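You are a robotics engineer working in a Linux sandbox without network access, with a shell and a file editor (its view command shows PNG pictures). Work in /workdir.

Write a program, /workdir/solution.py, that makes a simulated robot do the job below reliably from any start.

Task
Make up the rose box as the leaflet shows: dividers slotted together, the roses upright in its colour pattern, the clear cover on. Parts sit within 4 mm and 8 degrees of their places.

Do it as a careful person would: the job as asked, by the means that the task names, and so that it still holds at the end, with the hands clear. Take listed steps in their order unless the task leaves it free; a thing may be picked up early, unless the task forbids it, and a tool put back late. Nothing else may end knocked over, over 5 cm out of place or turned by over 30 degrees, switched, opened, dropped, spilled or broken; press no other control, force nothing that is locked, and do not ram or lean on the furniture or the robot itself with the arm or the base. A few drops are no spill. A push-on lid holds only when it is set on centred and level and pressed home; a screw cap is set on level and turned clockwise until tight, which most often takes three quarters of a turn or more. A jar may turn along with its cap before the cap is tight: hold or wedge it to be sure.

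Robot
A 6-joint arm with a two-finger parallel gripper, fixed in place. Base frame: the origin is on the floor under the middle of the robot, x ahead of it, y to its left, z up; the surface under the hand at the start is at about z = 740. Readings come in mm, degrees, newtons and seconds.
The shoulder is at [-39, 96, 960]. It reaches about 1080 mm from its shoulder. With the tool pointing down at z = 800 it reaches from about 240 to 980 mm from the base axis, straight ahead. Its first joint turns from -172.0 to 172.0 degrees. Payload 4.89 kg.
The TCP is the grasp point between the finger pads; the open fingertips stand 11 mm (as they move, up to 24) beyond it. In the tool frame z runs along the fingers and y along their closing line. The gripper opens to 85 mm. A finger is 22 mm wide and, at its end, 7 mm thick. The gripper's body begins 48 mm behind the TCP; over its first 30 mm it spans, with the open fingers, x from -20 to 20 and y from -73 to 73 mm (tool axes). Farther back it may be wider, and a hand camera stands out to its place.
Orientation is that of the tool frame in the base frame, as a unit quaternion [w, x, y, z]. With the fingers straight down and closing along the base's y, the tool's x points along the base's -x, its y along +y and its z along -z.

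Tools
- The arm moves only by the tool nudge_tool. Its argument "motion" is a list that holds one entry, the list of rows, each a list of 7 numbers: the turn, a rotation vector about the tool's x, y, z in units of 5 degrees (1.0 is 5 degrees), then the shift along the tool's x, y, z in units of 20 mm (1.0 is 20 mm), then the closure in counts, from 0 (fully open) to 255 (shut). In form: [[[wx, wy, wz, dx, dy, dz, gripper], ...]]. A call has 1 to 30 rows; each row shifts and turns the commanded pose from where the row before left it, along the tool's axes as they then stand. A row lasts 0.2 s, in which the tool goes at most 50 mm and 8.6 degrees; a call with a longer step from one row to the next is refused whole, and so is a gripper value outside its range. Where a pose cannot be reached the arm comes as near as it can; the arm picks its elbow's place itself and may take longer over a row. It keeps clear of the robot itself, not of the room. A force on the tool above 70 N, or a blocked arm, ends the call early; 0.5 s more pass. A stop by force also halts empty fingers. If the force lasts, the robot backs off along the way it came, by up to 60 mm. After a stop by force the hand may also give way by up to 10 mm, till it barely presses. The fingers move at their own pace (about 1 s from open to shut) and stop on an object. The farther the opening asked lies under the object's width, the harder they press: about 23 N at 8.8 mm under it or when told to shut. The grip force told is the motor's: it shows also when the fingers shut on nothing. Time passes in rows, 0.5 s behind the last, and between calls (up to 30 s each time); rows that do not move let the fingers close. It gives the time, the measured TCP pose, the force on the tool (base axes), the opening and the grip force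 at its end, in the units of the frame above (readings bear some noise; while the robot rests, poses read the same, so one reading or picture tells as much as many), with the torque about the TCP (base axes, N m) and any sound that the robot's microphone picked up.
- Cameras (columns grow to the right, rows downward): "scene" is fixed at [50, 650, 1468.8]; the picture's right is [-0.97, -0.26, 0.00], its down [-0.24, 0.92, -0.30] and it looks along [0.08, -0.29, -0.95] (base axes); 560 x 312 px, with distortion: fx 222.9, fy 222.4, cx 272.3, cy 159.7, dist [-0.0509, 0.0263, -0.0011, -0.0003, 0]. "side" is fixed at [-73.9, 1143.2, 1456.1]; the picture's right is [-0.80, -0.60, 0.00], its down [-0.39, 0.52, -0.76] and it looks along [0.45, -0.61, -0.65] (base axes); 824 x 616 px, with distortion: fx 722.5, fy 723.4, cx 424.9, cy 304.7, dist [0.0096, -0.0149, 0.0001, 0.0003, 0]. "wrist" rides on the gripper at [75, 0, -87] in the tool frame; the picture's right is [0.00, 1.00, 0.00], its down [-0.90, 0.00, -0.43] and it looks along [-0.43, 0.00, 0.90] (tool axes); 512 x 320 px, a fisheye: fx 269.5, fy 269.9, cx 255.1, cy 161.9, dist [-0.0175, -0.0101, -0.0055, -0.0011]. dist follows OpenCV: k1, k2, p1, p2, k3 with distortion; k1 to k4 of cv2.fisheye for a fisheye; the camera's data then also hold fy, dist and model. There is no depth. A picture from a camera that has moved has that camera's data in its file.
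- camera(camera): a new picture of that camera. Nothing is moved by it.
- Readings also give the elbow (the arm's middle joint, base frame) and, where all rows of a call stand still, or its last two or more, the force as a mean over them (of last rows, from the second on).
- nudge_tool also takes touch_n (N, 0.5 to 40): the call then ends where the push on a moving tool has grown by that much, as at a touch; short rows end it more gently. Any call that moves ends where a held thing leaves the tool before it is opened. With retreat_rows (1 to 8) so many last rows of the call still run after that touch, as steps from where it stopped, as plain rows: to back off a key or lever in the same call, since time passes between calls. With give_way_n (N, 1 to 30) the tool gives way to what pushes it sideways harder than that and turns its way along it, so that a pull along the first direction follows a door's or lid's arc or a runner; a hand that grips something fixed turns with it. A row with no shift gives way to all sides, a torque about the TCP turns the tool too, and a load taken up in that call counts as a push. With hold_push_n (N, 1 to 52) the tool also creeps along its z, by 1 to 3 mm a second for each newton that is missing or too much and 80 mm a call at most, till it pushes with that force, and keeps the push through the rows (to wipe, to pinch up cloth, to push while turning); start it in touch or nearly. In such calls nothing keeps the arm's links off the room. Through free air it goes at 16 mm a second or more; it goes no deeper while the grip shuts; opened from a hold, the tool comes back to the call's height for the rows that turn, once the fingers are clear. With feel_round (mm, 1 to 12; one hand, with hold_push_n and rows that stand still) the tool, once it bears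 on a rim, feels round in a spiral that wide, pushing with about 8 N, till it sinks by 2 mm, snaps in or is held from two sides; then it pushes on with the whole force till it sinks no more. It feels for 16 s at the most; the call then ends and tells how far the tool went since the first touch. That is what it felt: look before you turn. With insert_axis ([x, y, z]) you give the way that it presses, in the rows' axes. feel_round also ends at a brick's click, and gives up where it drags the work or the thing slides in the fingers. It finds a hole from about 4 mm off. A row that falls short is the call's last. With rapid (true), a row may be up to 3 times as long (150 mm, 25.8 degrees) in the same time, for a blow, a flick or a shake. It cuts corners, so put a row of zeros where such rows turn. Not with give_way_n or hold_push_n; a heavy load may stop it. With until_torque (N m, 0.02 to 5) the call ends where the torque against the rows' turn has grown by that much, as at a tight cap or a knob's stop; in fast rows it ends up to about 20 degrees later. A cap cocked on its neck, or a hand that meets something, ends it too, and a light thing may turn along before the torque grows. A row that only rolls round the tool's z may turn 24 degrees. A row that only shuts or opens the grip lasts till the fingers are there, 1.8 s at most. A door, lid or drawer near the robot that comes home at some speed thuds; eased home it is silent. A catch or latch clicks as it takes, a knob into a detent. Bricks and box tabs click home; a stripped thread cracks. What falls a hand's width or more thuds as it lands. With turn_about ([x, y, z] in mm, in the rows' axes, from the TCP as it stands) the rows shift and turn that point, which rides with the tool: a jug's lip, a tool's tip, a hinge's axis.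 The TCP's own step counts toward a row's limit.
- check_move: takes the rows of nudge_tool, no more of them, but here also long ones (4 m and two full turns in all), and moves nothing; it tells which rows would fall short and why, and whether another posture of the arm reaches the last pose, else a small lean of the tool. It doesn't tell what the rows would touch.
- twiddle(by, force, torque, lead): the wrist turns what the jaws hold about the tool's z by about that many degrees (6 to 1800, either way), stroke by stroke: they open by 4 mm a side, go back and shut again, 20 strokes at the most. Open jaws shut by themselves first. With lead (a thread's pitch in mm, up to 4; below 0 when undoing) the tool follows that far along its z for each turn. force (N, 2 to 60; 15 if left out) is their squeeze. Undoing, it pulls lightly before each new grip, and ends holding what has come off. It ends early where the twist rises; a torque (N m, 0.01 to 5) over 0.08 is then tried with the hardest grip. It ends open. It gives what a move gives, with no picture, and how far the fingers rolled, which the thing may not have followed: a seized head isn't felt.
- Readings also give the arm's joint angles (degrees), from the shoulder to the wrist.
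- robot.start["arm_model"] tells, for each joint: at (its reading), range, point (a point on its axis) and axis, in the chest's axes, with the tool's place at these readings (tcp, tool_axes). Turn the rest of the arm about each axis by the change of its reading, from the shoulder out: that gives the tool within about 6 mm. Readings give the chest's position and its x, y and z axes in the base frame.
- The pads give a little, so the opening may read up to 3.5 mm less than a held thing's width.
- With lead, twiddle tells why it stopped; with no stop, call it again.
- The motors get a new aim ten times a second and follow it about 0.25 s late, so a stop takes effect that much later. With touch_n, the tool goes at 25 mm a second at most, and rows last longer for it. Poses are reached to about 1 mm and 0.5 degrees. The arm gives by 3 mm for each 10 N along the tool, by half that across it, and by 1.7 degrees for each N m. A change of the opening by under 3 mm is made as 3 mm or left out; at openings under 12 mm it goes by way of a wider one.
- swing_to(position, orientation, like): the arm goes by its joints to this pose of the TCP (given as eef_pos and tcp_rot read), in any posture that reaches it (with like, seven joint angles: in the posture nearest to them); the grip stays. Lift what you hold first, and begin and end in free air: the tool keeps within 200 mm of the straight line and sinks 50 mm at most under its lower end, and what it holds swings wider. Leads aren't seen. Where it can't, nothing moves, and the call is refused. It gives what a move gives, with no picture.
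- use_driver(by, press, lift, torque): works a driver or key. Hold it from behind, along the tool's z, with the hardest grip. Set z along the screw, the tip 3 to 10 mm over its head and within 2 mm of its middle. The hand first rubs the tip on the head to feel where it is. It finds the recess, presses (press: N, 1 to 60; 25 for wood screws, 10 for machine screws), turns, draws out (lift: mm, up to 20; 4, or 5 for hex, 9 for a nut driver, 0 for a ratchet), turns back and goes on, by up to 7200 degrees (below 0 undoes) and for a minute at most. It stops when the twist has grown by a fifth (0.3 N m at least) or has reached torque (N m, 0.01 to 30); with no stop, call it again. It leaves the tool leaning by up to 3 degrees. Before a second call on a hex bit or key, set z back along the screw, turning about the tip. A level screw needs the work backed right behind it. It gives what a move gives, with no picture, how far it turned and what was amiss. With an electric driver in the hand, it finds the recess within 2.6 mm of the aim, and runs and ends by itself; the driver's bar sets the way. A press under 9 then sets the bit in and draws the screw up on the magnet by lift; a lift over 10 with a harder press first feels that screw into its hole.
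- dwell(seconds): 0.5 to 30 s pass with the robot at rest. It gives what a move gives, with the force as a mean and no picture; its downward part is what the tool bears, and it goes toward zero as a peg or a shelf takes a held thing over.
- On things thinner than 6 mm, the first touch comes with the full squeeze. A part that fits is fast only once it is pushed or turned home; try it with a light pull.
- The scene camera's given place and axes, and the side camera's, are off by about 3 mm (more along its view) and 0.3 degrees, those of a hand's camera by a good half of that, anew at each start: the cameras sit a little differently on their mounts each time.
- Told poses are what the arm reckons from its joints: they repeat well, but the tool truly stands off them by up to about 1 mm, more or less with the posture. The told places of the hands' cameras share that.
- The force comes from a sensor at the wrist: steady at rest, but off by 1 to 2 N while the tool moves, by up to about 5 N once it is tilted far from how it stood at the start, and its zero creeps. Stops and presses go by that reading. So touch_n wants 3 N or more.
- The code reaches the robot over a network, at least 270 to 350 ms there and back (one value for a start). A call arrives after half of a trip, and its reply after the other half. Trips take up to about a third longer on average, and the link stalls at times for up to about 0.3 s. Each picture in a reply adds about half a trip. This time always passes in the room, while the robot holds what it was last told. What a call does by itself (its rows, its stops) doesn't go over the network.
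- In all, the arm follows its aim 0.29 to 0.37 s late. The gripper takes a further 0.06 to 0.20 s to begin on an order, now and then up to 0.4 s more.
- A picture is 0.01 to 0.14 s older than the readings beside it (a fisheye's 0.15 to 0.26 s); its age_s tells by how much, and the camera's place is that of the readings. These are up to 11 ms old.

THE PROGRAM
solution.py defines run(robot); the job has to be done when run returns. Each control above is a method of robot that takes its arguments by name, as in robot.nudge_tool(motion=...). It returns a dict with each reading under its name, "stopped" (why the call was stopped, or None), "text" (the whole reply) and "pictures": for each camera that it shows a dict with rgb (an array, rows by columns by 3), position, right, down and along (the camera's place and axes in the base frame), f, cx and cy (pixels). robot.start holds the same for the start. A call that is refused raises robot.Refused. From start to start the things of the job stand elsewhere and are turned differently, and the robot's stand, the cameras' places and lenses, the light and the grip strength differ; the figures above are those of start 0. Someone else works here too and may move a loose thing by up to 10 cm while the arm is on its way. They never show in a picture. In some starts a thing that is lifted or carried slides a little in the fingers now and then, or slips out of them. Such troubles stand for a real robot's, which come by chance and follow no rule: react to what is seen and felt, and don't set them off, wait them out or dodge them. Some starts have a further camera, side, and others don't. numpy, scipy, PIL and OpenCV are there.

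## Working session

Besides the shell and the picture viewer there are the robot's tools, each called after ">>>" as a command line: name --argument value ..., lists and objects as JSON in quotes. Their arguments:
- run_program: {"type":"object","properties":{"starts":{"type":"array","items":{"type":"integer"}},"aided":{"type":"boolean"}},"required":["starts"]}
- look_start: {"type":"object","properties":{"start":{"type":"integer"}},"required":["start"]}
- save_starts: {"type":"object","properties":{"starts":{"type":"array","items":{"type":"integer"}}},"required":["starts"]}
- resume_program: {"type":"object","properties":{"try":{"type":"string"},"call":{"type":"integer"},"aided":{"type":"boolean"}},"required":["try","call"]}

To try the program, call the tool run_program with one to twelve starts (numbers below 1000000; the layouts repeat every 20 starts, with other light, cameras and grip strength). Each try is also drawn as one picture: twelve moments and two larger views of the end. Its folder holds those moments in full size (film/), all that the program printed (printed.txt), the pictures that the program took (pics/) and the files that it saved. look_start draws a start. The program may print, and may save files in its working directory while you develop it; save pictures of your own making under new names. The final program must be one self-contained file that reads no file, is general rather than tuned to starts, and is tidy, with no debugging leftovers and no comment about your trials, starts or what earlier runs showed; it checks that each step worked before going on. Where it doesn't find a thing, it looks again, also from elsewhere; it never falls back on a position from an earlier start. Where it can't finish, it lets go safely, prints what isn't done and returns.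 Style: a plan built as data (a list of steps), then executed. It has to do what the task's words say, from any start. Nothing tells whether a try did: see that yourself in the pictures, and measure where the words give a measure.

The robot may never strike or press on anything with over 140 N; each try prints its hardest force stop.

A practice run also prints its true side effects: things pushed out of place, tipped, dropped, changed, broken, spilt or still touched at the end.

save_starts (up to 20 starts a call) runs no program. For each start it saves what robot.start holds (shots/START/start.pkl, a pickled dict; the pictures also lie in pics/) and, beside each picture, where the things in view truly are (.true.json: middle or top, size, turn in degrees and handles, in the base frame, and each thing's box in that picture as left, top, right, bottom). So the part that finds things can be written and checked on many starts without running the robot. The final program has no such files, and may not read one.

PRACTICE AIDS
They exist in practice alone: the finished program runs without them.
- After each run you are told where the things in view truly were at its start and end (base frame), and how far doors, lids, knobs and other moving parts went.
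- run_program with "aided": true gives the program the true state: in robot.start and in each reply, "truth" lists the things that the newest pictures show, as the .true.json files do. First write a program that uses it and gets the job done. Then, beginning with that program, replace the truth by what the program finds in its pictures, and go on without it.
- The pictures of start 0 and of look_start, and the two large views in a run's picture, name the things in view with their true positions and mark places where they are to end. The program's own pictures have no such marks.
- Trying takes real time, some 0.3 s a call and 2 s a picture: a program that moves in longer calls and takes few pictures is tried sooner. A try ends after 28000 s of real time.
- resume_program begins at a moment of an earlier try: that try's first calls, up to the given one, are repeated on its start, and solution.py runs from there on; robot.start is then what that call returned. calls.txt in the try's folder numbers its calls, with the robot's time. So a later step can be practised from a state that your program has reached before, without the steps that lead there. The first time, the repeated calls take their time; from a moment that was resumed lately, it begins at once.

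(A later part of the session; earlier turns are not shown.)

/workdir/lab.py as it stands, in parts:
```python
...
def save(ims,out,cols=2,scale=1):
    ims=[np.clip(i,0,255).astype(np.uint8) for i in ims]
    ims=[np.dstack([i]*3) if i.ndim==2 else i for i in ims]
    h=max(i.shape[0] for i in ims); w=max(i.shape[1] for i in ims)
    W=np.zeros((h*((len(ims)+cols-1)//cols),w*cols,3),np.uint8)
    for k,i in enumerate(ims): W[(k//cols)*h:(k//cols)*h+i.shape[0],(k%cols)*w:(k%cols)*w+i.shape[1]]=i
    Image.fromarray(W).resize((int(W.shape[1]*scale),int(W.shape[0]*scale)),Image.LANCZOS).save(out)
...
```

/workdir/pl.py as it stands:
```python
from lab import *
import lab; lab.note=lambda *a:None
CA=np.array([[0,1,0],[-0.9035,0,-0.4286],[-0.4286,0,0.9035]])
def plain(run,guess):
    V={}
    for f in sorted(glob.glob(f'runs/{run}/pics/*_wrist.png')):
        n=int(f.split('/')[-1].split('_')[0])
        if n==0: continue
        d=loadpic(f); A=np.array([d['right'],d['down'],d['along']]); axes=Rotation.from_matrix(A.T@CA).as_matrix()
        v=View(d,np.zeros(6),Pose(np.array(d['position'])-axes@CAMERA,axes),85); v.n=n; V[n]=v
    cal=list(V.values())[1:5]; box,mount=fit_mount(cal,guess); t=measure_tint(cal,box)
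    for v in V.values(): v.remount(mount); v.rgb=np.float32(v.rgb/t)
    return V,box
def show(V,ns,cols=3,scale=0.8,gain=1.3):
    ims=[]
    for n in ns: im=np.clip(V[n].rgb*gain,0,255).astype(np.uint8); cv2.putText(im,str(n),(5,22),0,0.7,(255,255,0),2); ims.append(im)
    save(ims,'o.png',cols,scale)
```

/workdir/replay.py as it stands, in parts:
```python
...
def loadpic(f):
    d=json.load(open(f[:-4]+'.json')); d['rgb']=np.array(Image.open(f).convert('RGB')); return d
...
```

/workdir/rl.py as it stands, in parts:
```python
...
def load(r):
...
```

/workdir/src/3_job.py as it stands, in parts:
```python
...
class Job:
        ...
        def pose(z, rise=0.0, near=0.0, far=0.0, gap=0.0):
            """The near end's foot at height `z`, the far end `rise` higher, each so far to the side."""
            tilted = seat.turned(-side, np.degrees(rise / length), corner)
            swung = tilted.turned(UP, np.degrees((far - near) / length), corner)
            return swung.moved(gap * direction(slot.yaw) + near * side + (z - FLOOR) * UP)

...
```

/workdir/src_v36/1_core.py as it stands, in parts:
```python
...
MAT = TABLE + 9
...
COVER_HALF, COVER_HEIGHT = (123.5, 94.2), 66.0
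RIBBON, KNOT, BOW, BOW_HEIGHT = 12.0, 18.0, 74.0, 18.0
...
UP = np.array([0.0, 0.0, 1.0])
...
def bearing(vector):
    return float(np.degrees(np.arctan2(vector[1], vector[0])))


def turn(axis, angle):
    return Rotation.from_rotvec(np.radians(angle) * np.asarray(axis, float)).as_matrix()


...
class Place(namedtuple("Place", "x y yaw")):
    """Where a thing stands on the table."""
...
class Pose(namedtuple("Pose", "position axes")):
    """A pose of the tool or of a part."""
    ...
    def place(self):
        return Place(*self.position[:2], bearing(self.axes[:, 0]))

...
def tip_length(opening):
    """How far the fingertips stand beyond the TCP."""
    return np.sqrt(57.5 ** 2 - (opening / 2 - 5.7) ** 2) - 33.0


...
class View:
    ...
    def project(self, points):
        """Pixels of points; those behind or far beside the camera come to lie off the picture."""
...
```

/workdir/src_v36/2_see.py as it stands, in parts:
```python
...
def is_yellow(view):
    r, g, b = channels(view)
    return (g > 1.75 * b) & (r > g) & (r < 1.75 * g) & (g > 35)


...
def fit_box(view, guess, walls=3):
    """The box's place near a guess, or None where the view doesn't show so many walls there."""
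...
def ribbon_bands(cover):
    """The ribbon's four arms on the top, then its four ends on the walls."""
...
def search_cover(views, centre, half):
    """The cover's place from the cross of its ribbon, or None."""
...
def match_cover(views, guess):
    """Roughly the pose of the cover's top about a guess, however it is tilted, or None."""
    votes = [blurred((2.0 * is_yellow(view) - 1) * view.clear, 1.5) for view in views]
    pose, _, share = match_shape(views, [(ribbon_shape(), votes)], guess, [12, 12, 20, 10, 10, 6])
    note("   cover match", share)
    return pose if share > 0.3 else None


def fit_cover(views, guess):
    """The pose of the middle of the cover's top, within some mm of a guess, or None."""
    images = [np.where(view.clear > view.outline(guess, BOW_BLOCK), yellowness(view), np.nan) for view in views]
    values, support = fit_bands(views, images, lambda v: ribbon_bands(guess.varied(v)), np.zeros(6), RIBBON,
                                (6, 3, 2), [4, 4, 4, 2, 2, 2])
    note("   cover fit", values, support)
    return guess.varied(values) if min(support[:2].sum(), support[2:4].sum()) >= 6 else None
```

```bash
cd /workdir && sed -n 682,695p src/3_job.py; cat runs/043_start292/printed.txt; ls runs/043_start292/pics | grep wrist.png | tail -70 | sed 's/_wrist.png//' | tr '\n' ' '; cat runs/043_start292/pics/002_wrist.json | head -c 400; python3 - <<'E'
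import json,glob
for f in glob.glob('/workdir/shots/12/**/*.true.json',recursive=True):
    d=json.load(open(f))
    for t in (d if isinstance(d,list) else d.get('things',[])):
        if 'box' in t['name']: print(t)
E
```

```text
    def stand_up(self, rose):
        """Stand a rose on a free spot; one that is hard to get at is first laid down there, or given room."""
        neighbours = sorted((other for other in self.roses if 28 < apart(other.head, rose.head) < 100
                             and not self.in_filled_cell(other.head)), key=lambda other: apart(other.head, rose.head))
        if not any(map(self.set_aside, chain([rose], filter(None, map(self.measure_rose, neighbours))))):
            raise Setback("the fallen rose can't be got at")

    def set_aside(self, rose):
        """Put a rose on a free spot, upright if the grip allows. Tells whether there was a way to."""
        arm, azimuth, others = self.arm, bearing(rose.axis), self.obstacles(rose.head)
        ground = max(rose.head[2] - HEAD_HEIGHT, TABLE if rose.head[2] < MAT + 17 else MAT)
        way = self.best_grasp(rose_grasps(rose), others + [level_obstacle(ground)])
        note("  stand up", azimuth, rose.tilt, way and (way[0].position - rose.head, way[0].axes[:, 2], way[0].axes[:, 1], way[1]))
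set a white rose: the part isn't in the fingers
set a white rose: there is no way to grip the rose
set a white rose: there is no way to grip the rose
set a white rose: there is no way to grip the rose
set a white rose: there is no way to grip the rose
Not done: set a white rose; set a pink rose; set a red rose; keep the box open; clear stray roses; check a white rose; check a pink rose; check a red rose; put the cover on
231 233 235 237 240 242 244 246 248 251 253 255 257 259 262 264 267 269 271 273 276 278 280 282 284 286 288 291 293 295 297 299 301 304 307 309 311 313 315 317 320 322 324 326 328 330 332 334 337 339 341 343 346 348 350 352 355 357 359 361 363 365 367 369 371 373 376 378 380 382 {"position": [404.0, 350.5, 1047.5], "right": [-0.714, 0.7002, 0.0017], "down": [0.6321, 0.6434, 0.4319], "along": [0.3013, 0.3094, -0.902], "f": 269.5, "cx": 255.1, "cy": 161.9, "fy": 269.9, "dist": [-0.0175, -0.0101, -0.0055, -0.0011], "model": "fisheye", "age_s": 0.178}
```

View /workdir/runs/043_start292/film.png

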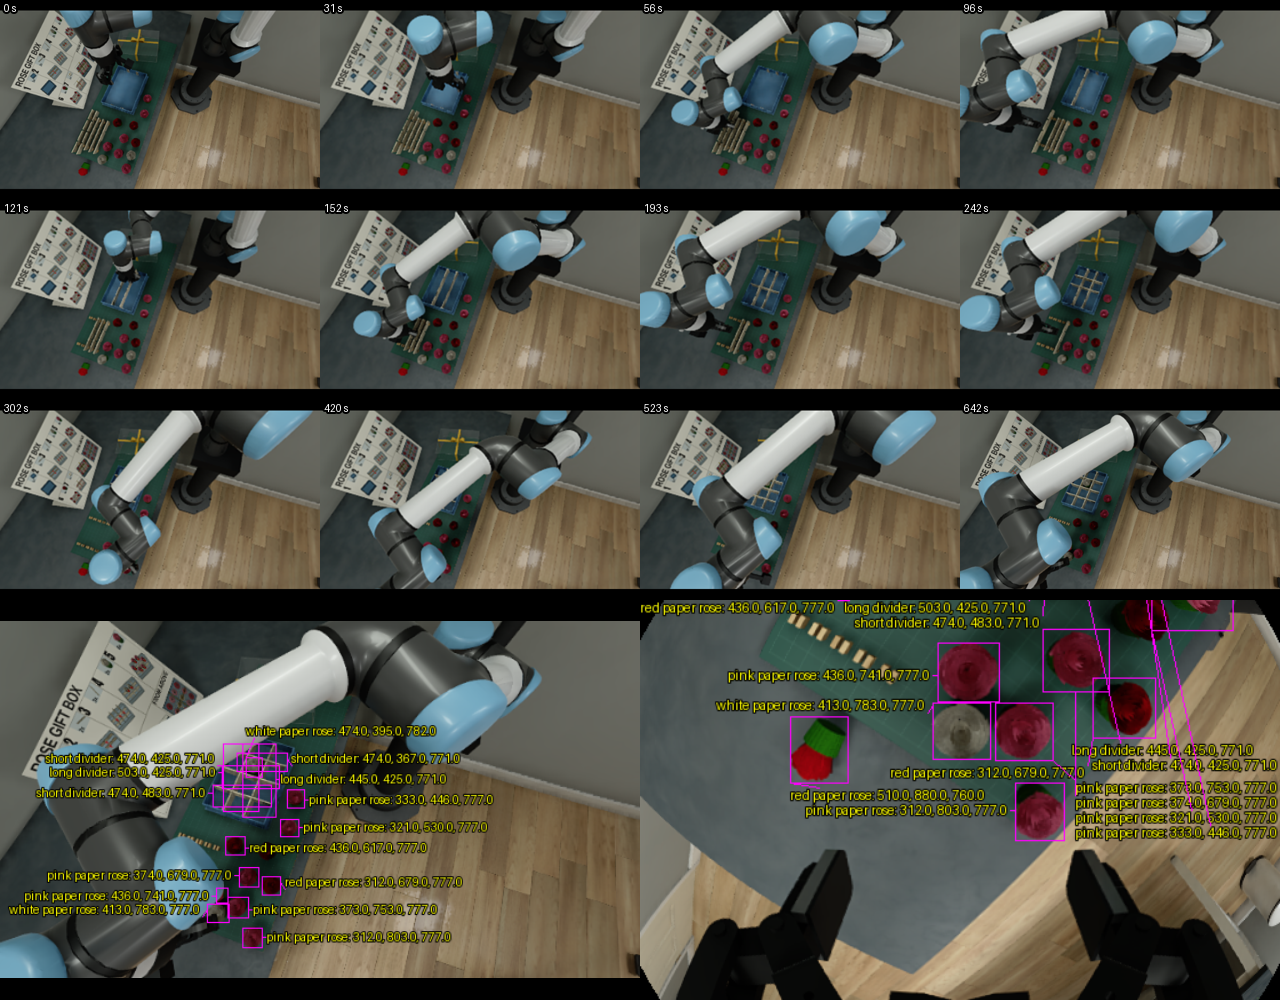

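```bash
cd /workdir && ls runs/043_start316/pics | grep wrist.png | head -42 | sed 's/_wrist.png//' | tr '\n' ' '; echo; cat runs/043_start293/printed.txt; ls runs/043_start293/pics | grep wrist.png | tail -75 | sed 's/_wrist.png//' | tr '\n' ' '; cat boxes.py | head -30; sed -n '/^def fit_top_edge/,/^def board_votes/p' src/2_see.py; python3 - <<'E'
L=[l.split() for l in open(f'/workdir/runs/043_start293/calls.txt')]
t=[float(l[1]) for l in L]
print(' '.join(f"{l[0]}{'c' if l[3]=='camera' else ''}:{b-a:.1f}" for l,a,b in list(zip(L,[0]+t,t))[-260:]))
E
```

```text
000 002 005 007 010 012 015 017 019 022 024 027 029 032 042 051 060 062 065 075 084 092 095 097 107 115 123 126 128 137 146 154 156 158 167 200 202 204 206 209 211 213 
put the cover on: the cover doesn't go down over the box
check a pink rose: the fingers met something on the way down
565 567 569 571 573 575 577 579 582 584 586 588 590 592 594 596 598 600 605 607 610 612 614 616 618 620 622 624 626 628 630 632 634 636 638 641 643 645 647 649 651 653 655 657 659 665 667 669 673 678 680 682 684 686 688 690 692 698 700 702 708 710 713 715 721 723 725 731 733 735 737 739 747 754 756 
BOXES={(628.1, -376.1, 959.6): (673.7, -524.7, 89.62), (734.2, 177.5, 960.9): (775.8, 35.5, 135.25), (445.7, 581.8, 959.8): (422.8, 425.7, 90.05), (424.1, 394.2, 960.1): (421.0, 425.0, 90.19), (343.8, 536.9, 960.1): (421.7, 376.0, 90.18), (443.3, 716.6, 960.6): (472.3, 373.5, 89.89)}
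def seeded(robot):
    job=Job(robot); job.box=Place(*BOXES[min(BOXES,key=lambda k:np.linalg.norm(np.subtract(k,robot.start['eef_pos'])))]); return job
def fit_top_edge(view, guess, top, reach, leeway):
    """The line of a divider's top edge over the stretch `reach`; its place along it is kept."""
    def lines(values):
        place = guess.shifted(0, *values)
        return [Band(place.at(reach[0], 0, top), place.at(reach[1], 0, top))]

    values, support = fit_bands([view], [warmth(view)], lines, [0, 0], DIVIDER_THICKNESS, (leeway, 1.5), [20, 10])
    return guess.shifted(0, *values) if support[0] >= 0.5 * (reach[1] - reach[0]) / 4 else None


def edge_profile(view, place, top, steps):
    """The brightness along a divider's top edge, as a share of the usual."""
    points = place.at(0, 0, top) + steps[:, None, None] * direction(place.yaw) \
        + np.array([-0.5, 0, 0.5])[:, None] * direction(place.yaw + 90)
    seen = view.sample(np.ones(view.rgb.shape[:2]), points).min(1) > 0.99
    profile = view.sample(warmth(view), points).mean(1)
    return profile / max(np.percentile(profile, 80), 1), seen


def fit_near_end(view, place, length, top, leeway):
    """The divider's place from the end that points against its yaw, or None."""
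    steps = np.arange(-leeway - 4, leeway + 12, 0.1) - length / 2
    profile, seen = edge_profile(view, place, top, steps)
    slope = gaussian_filter1d(profile, 5, order=1) * 10 * (gaussian_filter1d(seen * 1.0, 5) > 0.99)
    strong = np.flatnonzero(slope > max(0.7 * slope.max(), 0.08))
    if not len(strong):
        return None
    last = strong[strong > strong[-1] - 15]
    return place.shifted(steps[last[slope[last].argmax()]] + length / 2)


def board_votes(view, box, cover):
438c:0.6 439:5.8 440c:0.3 441:7.1 442:2.2 443:1.7 444:2.2 445:1.8 446:3.8 447c:0.3 448:2.4 449:2.1 450:4.1 451:2.2 452:3.1 453:2.2 454:3.1 455:2.2 456:2.9 457:2.0 458:3.1 459:2.2 460:3.2 461:2.0 462:3.3 463:2.0 464:3.0 465:2.0 466:3.1 467:2.0 468:3.1 469:2.2 470:3.2 471:2.2 472:3.1 473:2.2 474:3.1 475:2.2 476:3.1 477:2.3 478:3.2 479:2.2 480:3.2 481:2.2 482:3.1 483:1.8 484:4.8 485:3.8 486:1.8 487:1.6 488:3.9 489c:0.3 490:3.2 491c:0.3 492:3.0 493c:0.4 494:4.3 495c:0.3 496:2.3 497c:0.3 498:2.4 499c:0.3 500:3.1 501c:0.3 502:2.4 503c:0.3 504:7.4 505c:0.4 506:5.8 507c:0.4 508:4.3 509c:0.4 510:4.5 511c:0.3 512:2.4 513c:0.4 514:2.4 515c:0.3 516:2.4 517c:0.3 518:2.3 519c:0.3 520:5.5 521c:0.4 522:3.0 523c:0.3 524:2.2 525c:0.4 526:2.1 527c:0.3 528:5.8 529c:0.3 530:2.2 531c:0.4 532:2.1 533c:0.3 534:2.2 535c:0.4 536:9.3 537c:0.4 538:1.7 539c:0.3 540:1.7 541c:0.5 542:1.7 543c:0.4 544:2.5 545c:0.4 546:3.0 547:2.9 548:1.6 549:3.5 550c:0.3 551:4.3 552c:0.3 553:2.5 554c:0.3 555:2.3 556c:0.3 557:2.3 558c:0.4 559:2.3 560c:0.4 561:7.8 562c:0.3 563:5.8 564c:0.4 565:4.5 566c:0.4 567:4.3 568c:0.3 569:2.2 570c:0.3 571:2.3 572c:0.4 573:2.3 574c:0.4 575:2.2 576c:0.3 577:5.5 578c:0.4 579:2.1 580c:0.3 581:2.1 582c:0.4 583:2.1 584c:0.4 585:5.7 586c:0.3 587:2.3 588c:0.3 589:2.2 590c:0.3 591:2.1 592c:0.4 593:9.6 594c:0.3 595:1.8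 596c:0.4 597:1.6 598c:0.4 599:1.7 600c:0.3 601:2.5 602c:0.3 603:4.3 604:2.7 605:1.7 606:2.2 607:1.6 608c:0.4 609:5.4 610c:0.3 611:2.2 612c:0.3 613:3.4 614:2.0 615c:0.3 616:1.4 617:1.4 618:1.7 619:3.8 620c:0.3 621:1.9 622c:0.3 623:2.2 624c:0.3 625:1.9 626c:0.4 627:1.7 628c:0.3 629:2.0 630c:0.3 631:2.3 632c:0.3 633:1.8 634c:0.3 635:3.8 636:2.5 637:1.9 638:2.2 639:1.7 640c:0.3 641:3.9 642c:0.4 643:1.8 644c:0.4 645:3.1 646:2.1 647:1.6 648:1.7 649:1.8 650c:0.3 651:2.1 652c:0.3 653:2.6 654c:0.4 655:1.7 656c:0.4 657:3.5 658:2.7 659:1.8 660:2.3 661:1.6 662c:0.4 663:1.8 664c:0.3 665:1.9 666c:0.3 667:3.3 668:2.0 669:1.4 670:1.6 671:3.8 672c:0.4 673:2.3 674c:0.4 675:2.1 676c:0.3 677:4.4 678c:0.4 679:5.7 680c:0.4 681:6.8 682:2.4 683:2.1 684:2.2 685:1.8 686:4.6 687c:0.5 688:2.0 689:2.4 690:4.5 691:1.8 692:1.6 693:3.1 694c:0.4 695:5.8 696c:0.3 697:2.2
```

```bash
cd /workdir && cat > t88.py <<'E'
from pl import *
def load(run):
    d=loadpic(f'runs/{run}/pics/007_wrist.png'); e=loadpic(f'runs/{run}/pics/010_wrist.png'); f=loadpic(f'runs/{run}/pics/005_wrist.png')
    c=(np.array(e['position'])+np.array(f['position']))/2
    return plain(run,Place(c[0],c[1],bearing(np.array(f['position'])-np.array(e['position']))))
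if __name__=='__main__':
    V,box=load('043_start316'); print(box)
    b=box
    for n in (107,137,146,154,167,200):
        b=fit_box(V[n],b,walls=2) or b; print(n,b,V[n].pose.position,V[n].pose.axes[:,2])
    ims=[np.clip(V[n].rgb*1.3,0,255) for n in (137,156,158,167,200,209)]
    W,box=load('043_start293'); print(box)
    ns=[n for n in W if 520<n<566]; print(ns)
    save(ims,'o.png',3,1)
E
python3 t88.py
```

```text
Place(x=np.float64(625.250547830163), y=np.float64(474.80816938811256), yaw=np.float64(180.06004836057582))
107 Place(x=np.float64(623.6390009228647), y=np.float64(474.7207833366405), yaw=np.float64(180.09379482040325)) [623.293 456.492 862.694] [ 0.003 -0.    -1.   ]
137 Place(x=np.float64(623.4855675412417), y=np.float64(474.31923244184946), yaw=np.float64(180.18892841726841)) [682.596 455.736 862.865] [-0.002  0.006 -1.   ]
146 Place(x=np.float64(623.7929740409498), y=np.float64(474.32426747754243), yaw=np.float64(180.10703201992624)) [681.763 466.073 797.904] [-0.004  0.007 -1.   ]
154 Place(x=np.float64(624.1205538799518), y=np.float64(473.7749308288233), yaw=np.float64(180.02249199936773)) [582.315 520.389 900.363] [ 0.002 -0.006 -1.   ]
167 Place(x=np.float64(624.0470611230087), y=np.float64(474.2098670902722), yaw=np.float64(180.0139328379905)) [566.844 455.046 863.299] [ 0.001  0.004 -1.   ]
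200 Place(x=np.float64(625.5235108023122), y=np.float64(473.81725225809623), yaw=np.float64(180.2117702361552)) [624.302 469.864 899.416] [ 0.001  0.004 -1.   ]
Place(x=np.float64(425.31132531340916), y=np.float64(424.9844669713377), yaw=np.float64(89.99139482726896))
[542, 544, 546, 548, 550, 552, 554, 557, 559, 561, 563, 565]
```

View /workdir/o.png

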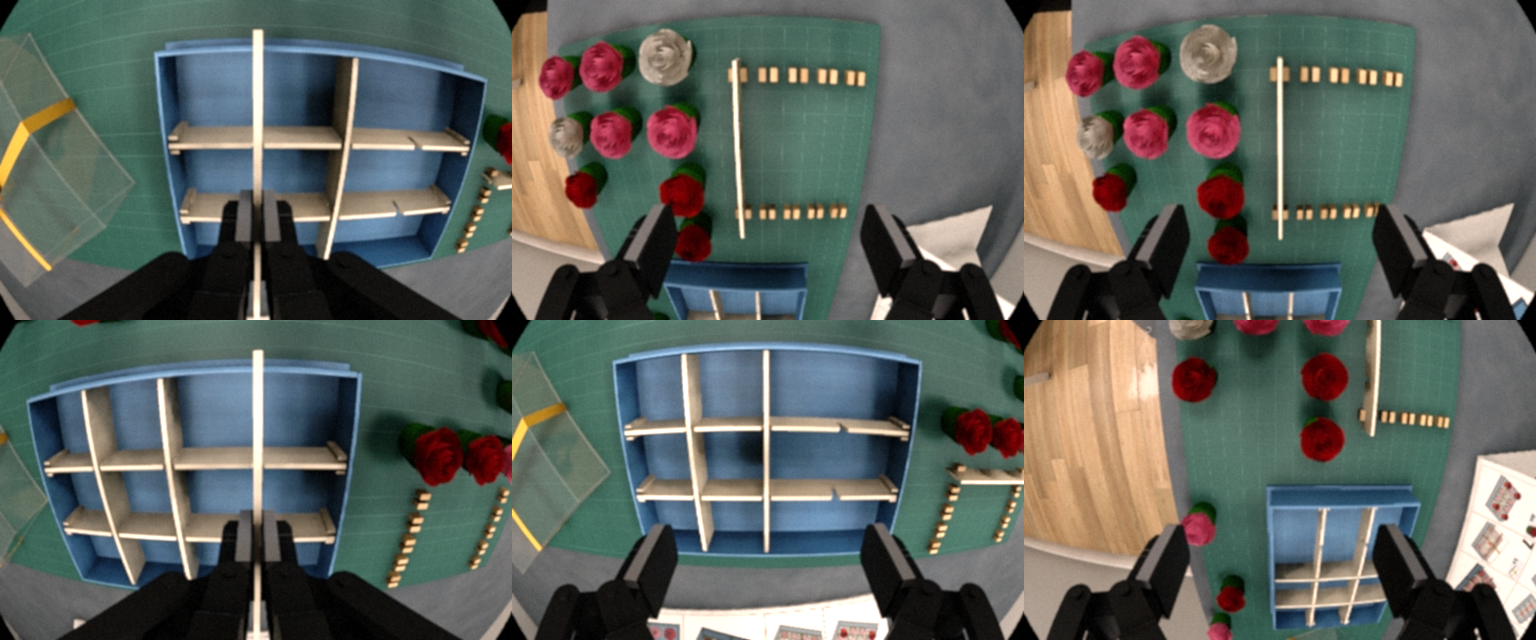

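```bash
cd /workdir && cat > t89.py <<'E'
from t88 import *
W,box=load('043_start293')
allns=list(W); 
L=[l.split() for l in open('runs/043_start293/calls.txt')]
cams=[int(l[0]) for l in L if l[3]=='camera']
print(len(allns),len(cams))
m=dict(zip(cams,allns))
print({c:m[c] for c in cams if 430<c<500})
b=box
for c in [c for c in cams if 425<c<500]:
    f=fit_box(W[m[c]],b,walls=2); b=f or b; print(c,m[c],f,W[m[c]].pose.position)
show(W,[m[c] for c in (438,440,447,489,491,493)],3,1)
E
python3 t89.py
```

```text
219 219
{432: 482, 434: 484, 436: 486, 438: 488, 440: 490, 447: 498, 489: 542, 491: 544, 493: 546, 495: 548, 497: 550, 499: 552}
426 476 Place(x=np.float64(425.2435432971007), y=np.float64(425.05990660627674), yaw=np.float64(89.98332957313116)) [469.89  486.228 900.864]
428 478 Place(x=np.float64(424.5248018734696), y=np.float64(424.98492088384916), yaw=np.float64(89.93181900045145)) [411.896 445.094 900.043]
430 480 Place(x=np.float64(424.46085855606174), y=np.float64(424.8911019883647), yaw=np.float64(90.06861169965399)) [527.745 363.829 900.399]
432 482 Place(x=np.float64(424.8340734054644), y=np.float64(424.9293074021882), yaw=np.float64(89.99751088330788)) [411.144 364.261 900.353]
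434 484 Place(x=np.float64(424.9396030194292), y=np.float64(424.991568861584), yaw=np.float64(90.20546129278075)) [527.657 485.931 899.609]
436 486 Place(x=np.float64(424.8610109747431), y=np.float64(425.1057819306002), yaw=np.float64(89.97898181151973)) [411.623 485.981 900.367]
438 488 Place(x=np.float64(425.20401435636415), y=np.float64(424.4007514114903), yaw=np.float64(89.78124689437138)) [379.205  53.055 939.843]
440 490 None [381.722  43.141 939.827]
447 498 Place(x=np.float64(424.4937420940479), y=np.float64(424.87823645776905), yaw=np.float64(89.98797189019389)) [424.683 379.224 923.607]
489 542 Place(x=np.float64(426.5306745446095), y=np.float64(428.8805221489581), yaw=np.float64(90.25419170225368)) [420.348 424.354 901.428]
491 544 Place(x=np.float64(426.29457161576244), y=np.float64(428.8409751701866), yaw=np.float64(90.25789079819349)) [401.866 398.269 961.417]
493 546 None [422.419 437.208 901.417]
495 548 Place(x=np.float64(426.79798146777114), y=np.float64(437.4269648227922), yaw=np.float64(90.16207374743809)) [344.54  109.185 959.651]
497 550 Place(x=np.float64(426.53019037457415), y=np.float64(438.68595898746196), yaw=np.float64(90.35815105413805)) [344.767 290.504 960.35 ]
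499 552 Place(x=np.float64(426.5524449460079), y=np.float64(438.2994503352099), yaw=np.float64(90.23188712379016)) [345.248 469.704 960.55 ]
```

View /workdir/o.png

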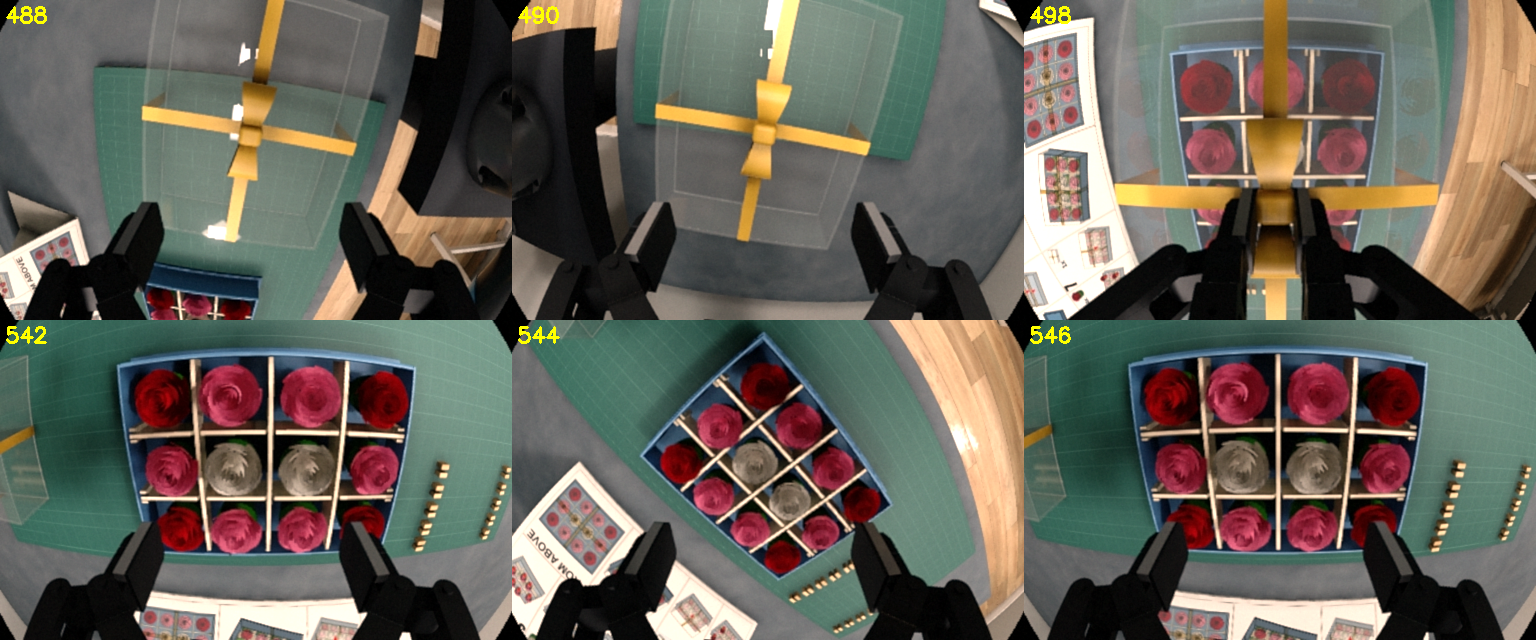

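```bash
cd /workdir && sed -n '/^def ribbon_shape/,$p' src/2_see.py; cat > t90.py <<'E'
from t88 import *
W,box=load('043_start293')
allns=list(W); 
L=[l.split() for l in open('runs/043_start293/calls.txt')]
cams=[int(l[0]) for l in L if l[3]=='camera']
m=dict(zip(cams,allns))
for a,b,h in ((438,440,447),(678,680,687)):
    views=[W[m[a]],W[m[b]]]
    g=search_cover(views,Place(380,50,0),270)
    c=fit_cover(views,match_cover(views,g.pose(MAT+COVER_HEIGHT+8)))
    print(c.place,c.position,np.degrees(c.axes[:2,2]))
    v=W[m[h]]; v.opening=18
    guess=Pose(v.pose.position-[0,0,3.5+tip_length(KNOT)]+0*UP,turn(UP,v.pose.heading))
    held=fit_cover([v],guess); print('held',held.position-guess.position,np.degrees(held.axes[:2,2]),held.place.yaw-v.pose.heading)
E
python3 t90.py; grep -h "  held P.* P.*\[" runs/04[0-2]_*/dev.txt | sed 's/.*\[/[/' | tr '\n' ' '; echo; grep -h "lowered" runs/04[0-2]_*/dev.txt | sed 's/  lowered//' | cut -d']' -f1 | tr '\n' ';'
```

```text
def ribbon_shape():
    """The bow and the ribbon on the cover's top, from the middle of that."""
    (a, b), strip = COVER_HALF, (-RIBBON / 2, RIBBON / 2)
    blocks = [BOW_BLOCK]
    for s in (-1, 1):
        blocks += [(sorted((s * BOW / 2, s * a)), strip, (0, 0)), (strip, sorted((s * KNOT / 2, s * b)), (0, 0))]
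    return np.concatenate([patches(block, 6) for block in blocks])


def ribbon_bands(cover):
    """The ribbon's four arms on the top, then its four ends on the walls."""
    middle, (x, y, z) = cover.position, cover.axes.T
    arms = [(s * x, BOW / 2, COVER_HALF[0]) for s in (-1, 1)] + [(s * y, KNOT / 2, COVER_HALF[1]) for s in (-1, 1)]
    return ([Band(middle + way * (inner + 10), middle + way * (outer - 6), z) for way, inner, outer in arms]
            + [Band(middle + way * outer - 8 * z, middle + way * outer - (COVER_HEIGHT - 8) * z, way)
               for way, _, outer in arms])


def search_cover(views, centre, half):
    """The cover's place from the cross of its ribbon, or None."""
    grid = Grid(centre, half, 3.0)
    points = grid.at(MAT + COVER_HEIGHT)
    yellow = np.max([view.sample(is_yellow(view) * view.clear, points) for view in views], 0)

    def cross(along, across):
        off_arms = [np.abs(side) + 99 * (np.abs(length) > limit)
                    for length, side, limit in ((along, across, COVER_HALF[0]), (across, along, COVER_HALF[1]))]
        off = np.minimum(*off_arms)
        bow = (np.abs(along) < BOW / 2) & (np.abs(across) < KNOT / 2 + 2)
        return np.where(bow | (off < RIBBON / 2), 1.0, -0.5 * ((off > 20) & (off < 30)))

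    score, place = grid.best_match(yellow, 130, cross, np.arange(0, 180, 3.0))
    return place if score > 0.3 else None


def match_cover(views, guess):
    """Roughly the pose of the cover's top about a guess, however it is tilted, or None."""
    votes = [blurred((2.0 * is_yellow(view) - 1) * view.clear, 1.5) for view in views]
    pose, _, share = match_shape(views, [(ribbon_shape(), votes)], guess, [12, 12, 20, 10, 10, 6])
    note("   cover match", share)
    return pose if share > 0.3 else None


def fit_cover(views, guess):
    """The pose of the middle of the cover's top, within some mm of a guess, or None."""
    images = [np.where(view.clear > view.outline(guess, BOW_BLOCK), yellowness(view), np.nan) for view in views]
    values, support = fit_bands(views, images, lambda v: ribbon_bands(guess.varied(v)), np.zeros(6), RIBBON,
                                (6, 3, 2), [4, 4, 4, 2, 2, 2])
    note("   cover fit", values, support)
    return guess.varied(values) if min(support[:2].sum(), support[2:4].sum()) >= 6 else None
Place(x=np.float64(382.4210594643405), y=np.float64(48.660166778786746), yaw=87.69865154519294) [382.421  48.66  815.584] [ 0.796 17.898]
held [-0.216 -0.24  -0.161] [-0.229 -0.005] -0.3577168978185199
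Place(x=np.float64(383.1585087814234), y=np.float64(37.8422463660535), yaw=87.81531852682838) [383.159  37.842 815.301] [0.004 0.275]
held [-0.054  0.173 -0.188] [-0.179  0.134] 359.96682356344695
[1.57 1.36 0.35] [ 0.28 -0.11  1.27] [ 0.67 -0.25  1.  ] [-0.18  0.46  0.27] [ 0.28 -1.15  1.29] [-0.45 -0.56  0.23] [ 0.56 -0.16  0.54] [ 0.09 -0.42  1.  ] [ 0.73 -0.78 -0.29] [-0.97 -0.19 -0.37] [ 0.42 -0.02 -0.67] [-0.41 -0.23  0.46] [ 0.26 -0.85  1.75] [1.08 0.99 0.71] [-0.38 -0.59  0.56] [ 0.3   0.06 -0.58] [-0.01 -0.03 -0.06] [0.82 1.06 0.61] [ 0.05 -0.6  -0.29] [0.17 0.11 1.11] 
 0 0 [ 1.05 -0.39  0.51; 0 0 [-0.38 -0.89  0.81; 0 0 [-0.3   0.39  0.61; 0 0 [0.65 0.09 0.25; 0 0 [0.33 0.44 0.72; 0 0 [ 0.57 -0.68  0.19; 0 0 [0.49 0.03 0.84; 0 0 [-0.06 -0.62  0.31; 0 0 [0.2  0.08 0.24; 0 0 [ 0.83 -0.19 -0.42; 0 0 [ 0.12  0.58 -0.19; 0 0 [ 0.66 -0.24  0.9 ; 0 0 [ 0.18 -0.57  0.88; 0 0 [ 1.   -0.76  0.73; 0 0 [0.15 0.89 1.44; 0 0 [0.4  0.3  0.66; 0 0 [0.33 0.22 0.58; 0 0 [ 0.3   0.27 -0.91; 0 0 [ 0.53 -1.68  0.3 ; 0 0 [-0.23  0.69  0.72;
```

```bash
cd /workdir && cat > t91.py <<'E'
from t88 import *
import lab; lab.note=print
W,box=load('043_start293')
views=[W[488],W[490]]
for x,y in ((380,50),(381,48),(383,45),(379,52)):
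    g=search_cover(views,Place(x,y,0),270)
    r=match_cover(views,g.pose(MAT+COVER_HEIGHT+8))
    c=fit_cover(views,r)
    print(g,r.position,np.degrees(r.axes[:2,2]),'->',c.position,np.degrees(c.axes[:2,2]))
c=fit_cover(views,g.pose(MAT+COVER_HEIGHT)); print(c.position,np.degrees(c.axes[:2,2]))
L=[l.split() for l in open('runs/043_start293/calls.txt')]
m=dict(zip([int(l[0]) for l in L if l[3]=='camera'],W))
ims=[]
for v in views:
    im=np.clip(v.rgb*1.2,0,255).astype(np.uint8).copy()
    for b in ribbon_bands(r):
        for p in v.project(np.linspace(b.start,b.end,12)): cv2.circle(im,tuple(np.int32(p)),1,(255,0,0),-1)
    ims.append(im)
save(ims+[is_yellow(v)*255 for v in views]+[W[498].rgb*1.2,W[m[687]].rgb*1.2],'o.png',2,1)
E
python3 t91.py; grep -h "^cover P" runs/03[5-9]_*/dev.txt runs/04[0-2]_*/dev.txt | sed 's/.*) //' | tr '\n' ';' | cut -c1-2500
```

```text
   cover match 0.5827807303104625
   cover fit [-0.502 -1.27   0.996 -0.353  1.48  -0.107] [14 20 34 34  4  0 12 12]
Place(x=np.float64(380.0), y=np.float64(47.0), yaw=np.float64(90.0)) [381.151  48.906 814.495] [ 1.093 16.473] -> [382.421  48.66  815.584] [ 0.796 17.898]
   cover match 0.5829927289956298
   cover fit [-0.51  -1.285  0.975 -0.339  1.665 -0.11 ] [14 20 34 34  3  0 12 12]
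Place(x=np.float64(381.0), y=np.float64(48.0), yaw=np.float64(87.0)) [381.142  48.92  814.511] [ 1.072 16.294] -> [382.425  48.657 815.581] [ 0.795 17.895]
   cover match 0.5830451430636518
   cover fit [-0.499 -1.292  1.012 -0.312  1.604 -0.123] [14 20 34 34  4  0 12 12]
Place(x=np.float64(380.0), y=np.float64(48.0), yaw=np.float64(90.0)) [381.126  48.9   814.476] [ 1.054 16.353] -> [382.417  48.659 815.579] [ 0.802 17.895]
   cover match 0.5829776720476318
   cover fit [-0.536 -1.295  0.971 -0.315  1.735 -0.115] [14 21 34 34  4  0 12 12]
Place(x=np.float64(382.0), y=np.float64(49.0), yaw=np.float64(87.0)) [381.121  48.947 814.516] [ 1.046 16.219] -> [382.413  48.656 815.59 ] [ 0.796 17.887]
   cover fit [-0.343  0.703  0.543  0.083  0.004  0.68 ] [29 29 34 34  8 12 11  7]
[381.28   48.694 815.543] [ 0.083 -0.   ]
815.12 [ 0.   -0.02]);820.35 [ 0.23 -0.08]);814.06 [-2.47 -2.23]);819.68 [ 0.28 -0.21]);814.83 [ 0.05 -0.22]);None;None;819.53 [ 0.32 -0.01]);815.18 [0.09 0.06]);820.15 [0.11 0.28]);814.45 [0.13 0.1 ]);813.64 [-0.08  0.65]);814.22 [0.09 0.41]);819.54 [0.18 0.26]);814.32 [-0.03 -0.  ]);848.59 [12.72 -7.44]);814.76 [-0.08 -0.11]);819.76 [0.21 0.05]);815.20 [ 0.03 -0.12]);820.58 [0.06 0.08]);814.32 [ 0.05 -0.14]);818.60 [ 0.28 -0.02]);815.54 [0.07 0.21]);819.29 [0.18 0.16]);814.22 [-0.04 -0.11]);815.87 [-0.13 -0.26]);814.59 [-0.04 -0.13]);820.46 [ 0.17 -0.02]);815.37 [ 0.14 -0.01]);820.57 [-0.08  0.17]);815.24 [0.3  0.19]);820.10 [0.21 0.21]);None;None;814.13 [ 0.07 -0.03]);819.68 [0.05 0.1 ]);814.53 [-2.65 -2.24]);819.88 [ 0.13 -0.17]);815.68 [-0.22  0.14]);815.64 [-0.11 -0.16]);820.41 [ 0.14 -0.22]);816.07 [0.06 0.15]);815.80 [0.04 0.27]);816.34 [0.09 0.1 ]);820.81 [0.13 0.23]);815.43 [-0.02  0.14]);815.36 [-0.09  0.01]);815.45 [-0.03 -0.01]);820.42 [0.16 0.06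]);813.43 [0.23 0.1 ]);818.66 [ 0.47 -0.17]);815.90 [-0.23 -0.16]);820.32 [0.09 0.15]);815.00 [-0.   -0.25]);819.91 [0.11 0.33]);
```

View /workdir/o.png

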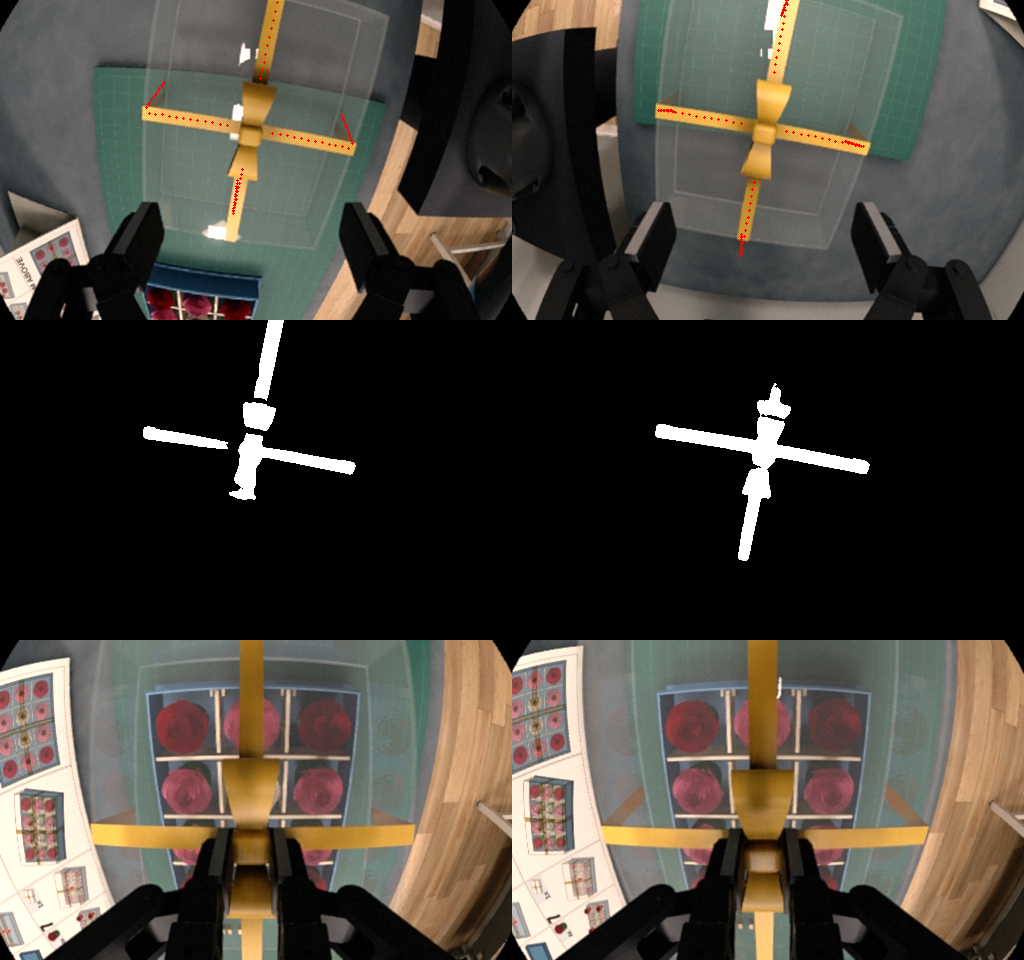

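```bash
cd /workdir && cat > t85.py <<'E'
import glob,re
import numpy as np
for f in sorted(glob.glob('runs/0[2-4][0-9]_*/dev.txt')):
    L=open(f).read().split('\n')
    for i,l in enumerate(L):
        if l.startswith('  held P') and '[' not in l:
            seq=[]
            for m in L[i+1:i+60]:
                if m.startswith('  seated') or 'SETBACK' in m or 'picture' in m: break
                if m.startswith('   #') and ' F ' in m:
                    F=eval(re.search(r' F (\[.*?\])',m).group(1)); P=eval(re.search(r't [\d.]+ (\[.*?\])',m).group(1))
                    seq.append((P[2],F,'asked' in m))
            step=[x for x in L[:i] if x.startswith('STEP')]
            if len(seq)>6 and step:
                print(f[5:17],step[-1][15:20],' | '.join(f"{z:.1f} {F[2]:.1f}{'*' if s else ''}" for z,F,s in seq[2:14]))
E
python3 t85.py
```

```text
022_start110 long  834.3 3.1 | 829.5 2.3 | 822.7 1.1* | 829.3 0.1 | 823.0 3.2 | 823.0 0.7* | 822.8 0.7 | 822.7 0.2* | 823.1 1.6 | 822.8 1.2* | 822.8 0.4 | 822.6 1.7*
022_start115 short 834.8 0.5 | 830.1 0.4 | 812.5 0.8 | 809.6 -0.1* | 812.8 -1.7 | 797.9 0.6*
024_start148 long  835.9 -0.4 | 834.5 -0.7 | 829.6 -0.2 | 822.5 -0.2 | 797.2 0.4*
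024_start148 long  836.7 -0.7 | 834.8 -0.6 | 830.0 -0.7 | 822.1 0.0 | 797.8 3.1
024_start148 short 838.5 -0.3 | 835.7 -0.1 | 829.4 -0.7 | 811.7 0.0 | 797.2 0.5*
024_start148 short 838.9 0.0 | 836.2 -0.3 | 830.1 -0.3 | 812.9 0.1 | 797.9 0.6*
024_start148 short 838.6 -0.3 | 836.1 -0.1 | 829.7 -0.4 | 812.0 0.0 | 797.6 0.7*
024_start151 short 838.1 0.5 | 835.4 0.7 | 828.4 0.6 | 811.9 0.8 | 797.4 0.5*
024_start151 short 837.8 0.7 | 835.2 1.3 | 829.0 0.7 | 811.4 0.9 | 807.9 -0.1* | 812.6 0.2 | 809.7 0.8* | 812.3 0.1 | 797.2 0.8*
024_start151 short 837.9 0.8 | 835.1 0.6 | 829.0 0.5 | 811.9 0.8 | 797.6 2.2*
025_start171 short 836.3 0.0 | 829.7 0.6 | 812.7 1.9 | 811.1 0.4* | 813.0 -0.8 | 809.9 0.8* | 813.8 -0.3 | 798.7 0.4*
027_start182 short 835.5 0.6 | 829.2 0.5 | 811.7 0.4 | 810.8 0.2* | 813.0 0.6 | 797.3 0.7*
028_start207 short 836.5 0.8 | 830.3 -0.1 | 812.7 -0.4 | 812.9 0.3* | 812.8 0.8 | 812.1 -1.5* | 814.1 0.2 | 797.9 7.5
030_start225 short 835.8 0.5 | 829.2 0.0 | 811.9 -0.5 | 811.9 -0.2* | 812.6 0.3 | 810.9 -1.5* | 813.1 -1.2 | 797.2 1.6
030_start237 short 835.2 -0.3 | 828.6 0.1 | 812.2 -0.3* | 829.4 -0.7 | 811.6 0.3* | 828.9 -0.6 | 812.0 0.8 | 797.1 0.7*
031_start240 short 836.5 0.1 | 829.6 0.2 | 812.4 0.5 | 811.5 -0.3* | 813.0 -0.8 | 797.5 0.3*
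031_start245 short 835.6 -0.5 | 830.0 -0.6 | 811.9 0.1* | 829.6 -0.7 | 812.0 0.8 | 797.1 3.0
031_start249 short 836.1 -0.7 | 830.5 -1.1 | 811.6 0.0 | 806.4 0.6* | 812.4 -1.2 | 806.3 0.3* | 812.3 -1.7 | 806.2 -0.7* | 813.0 -0.8 | 806.0 -0.1* | 812.8 -0.5 | 806.3 1.0*
031_start249 short 836.3 0.1 | 829.8 0.0 | 812.5 0.2 | 811.2 -0.2* | 813.3 -0.3 | 797.6 0.5*
031_start250 short 836.1 0.7 | 829.5 0.8 | 812.6 1.1 | 812.0 -0.4* | 812.9 -0.4 | 797.4 4.0
031_start252 short 835.9 0.7 | 829.6 0.2 | 812.3 0.7* | 830.2 0.6 | 812.8 1.5 | 798.8 1.1*
031_start252 short 836.0 1.2 | 830.1 0.9 | 812.8 0.6 | 812.3 0.8* | 812.8 0.3 | 811.3 -1.0* | 813.4 -1.2 | 797.7 3.0
031_start258 short 835.0 0.7 | 829.3 -0.1 | 812.2 -0.4 | 811.7 -0.1* | 812.1 0.1 | 811.1 -2.1* | 812.8 -2.0 | 796.9 1.7
042_start285 short 836.1 0.4 | 830.4 0.1 | 812.0 1.3 | 810.4 -1.8* | 813.6 -1.8 | 798.5 0.4*
042_start287 short 835.5 0.9 | 828.6 0.5 | 811.8 0.9 | 810.0 -0.1* | 812.8 -0.9 | 797.4 0.5*
042_start290 short 835.7 0.3 | 829.8 -0.8 | 815.8 -0.2* | 829.9 -0.9 | 812.6 0.6 | 798.3 0.3*
042_start295 short 835.9 0.6 | 828.9 0.7 | 812.5 0.9* | 829.7 -0.5 | 812.0 0.6 | 797.5 2.6*
```

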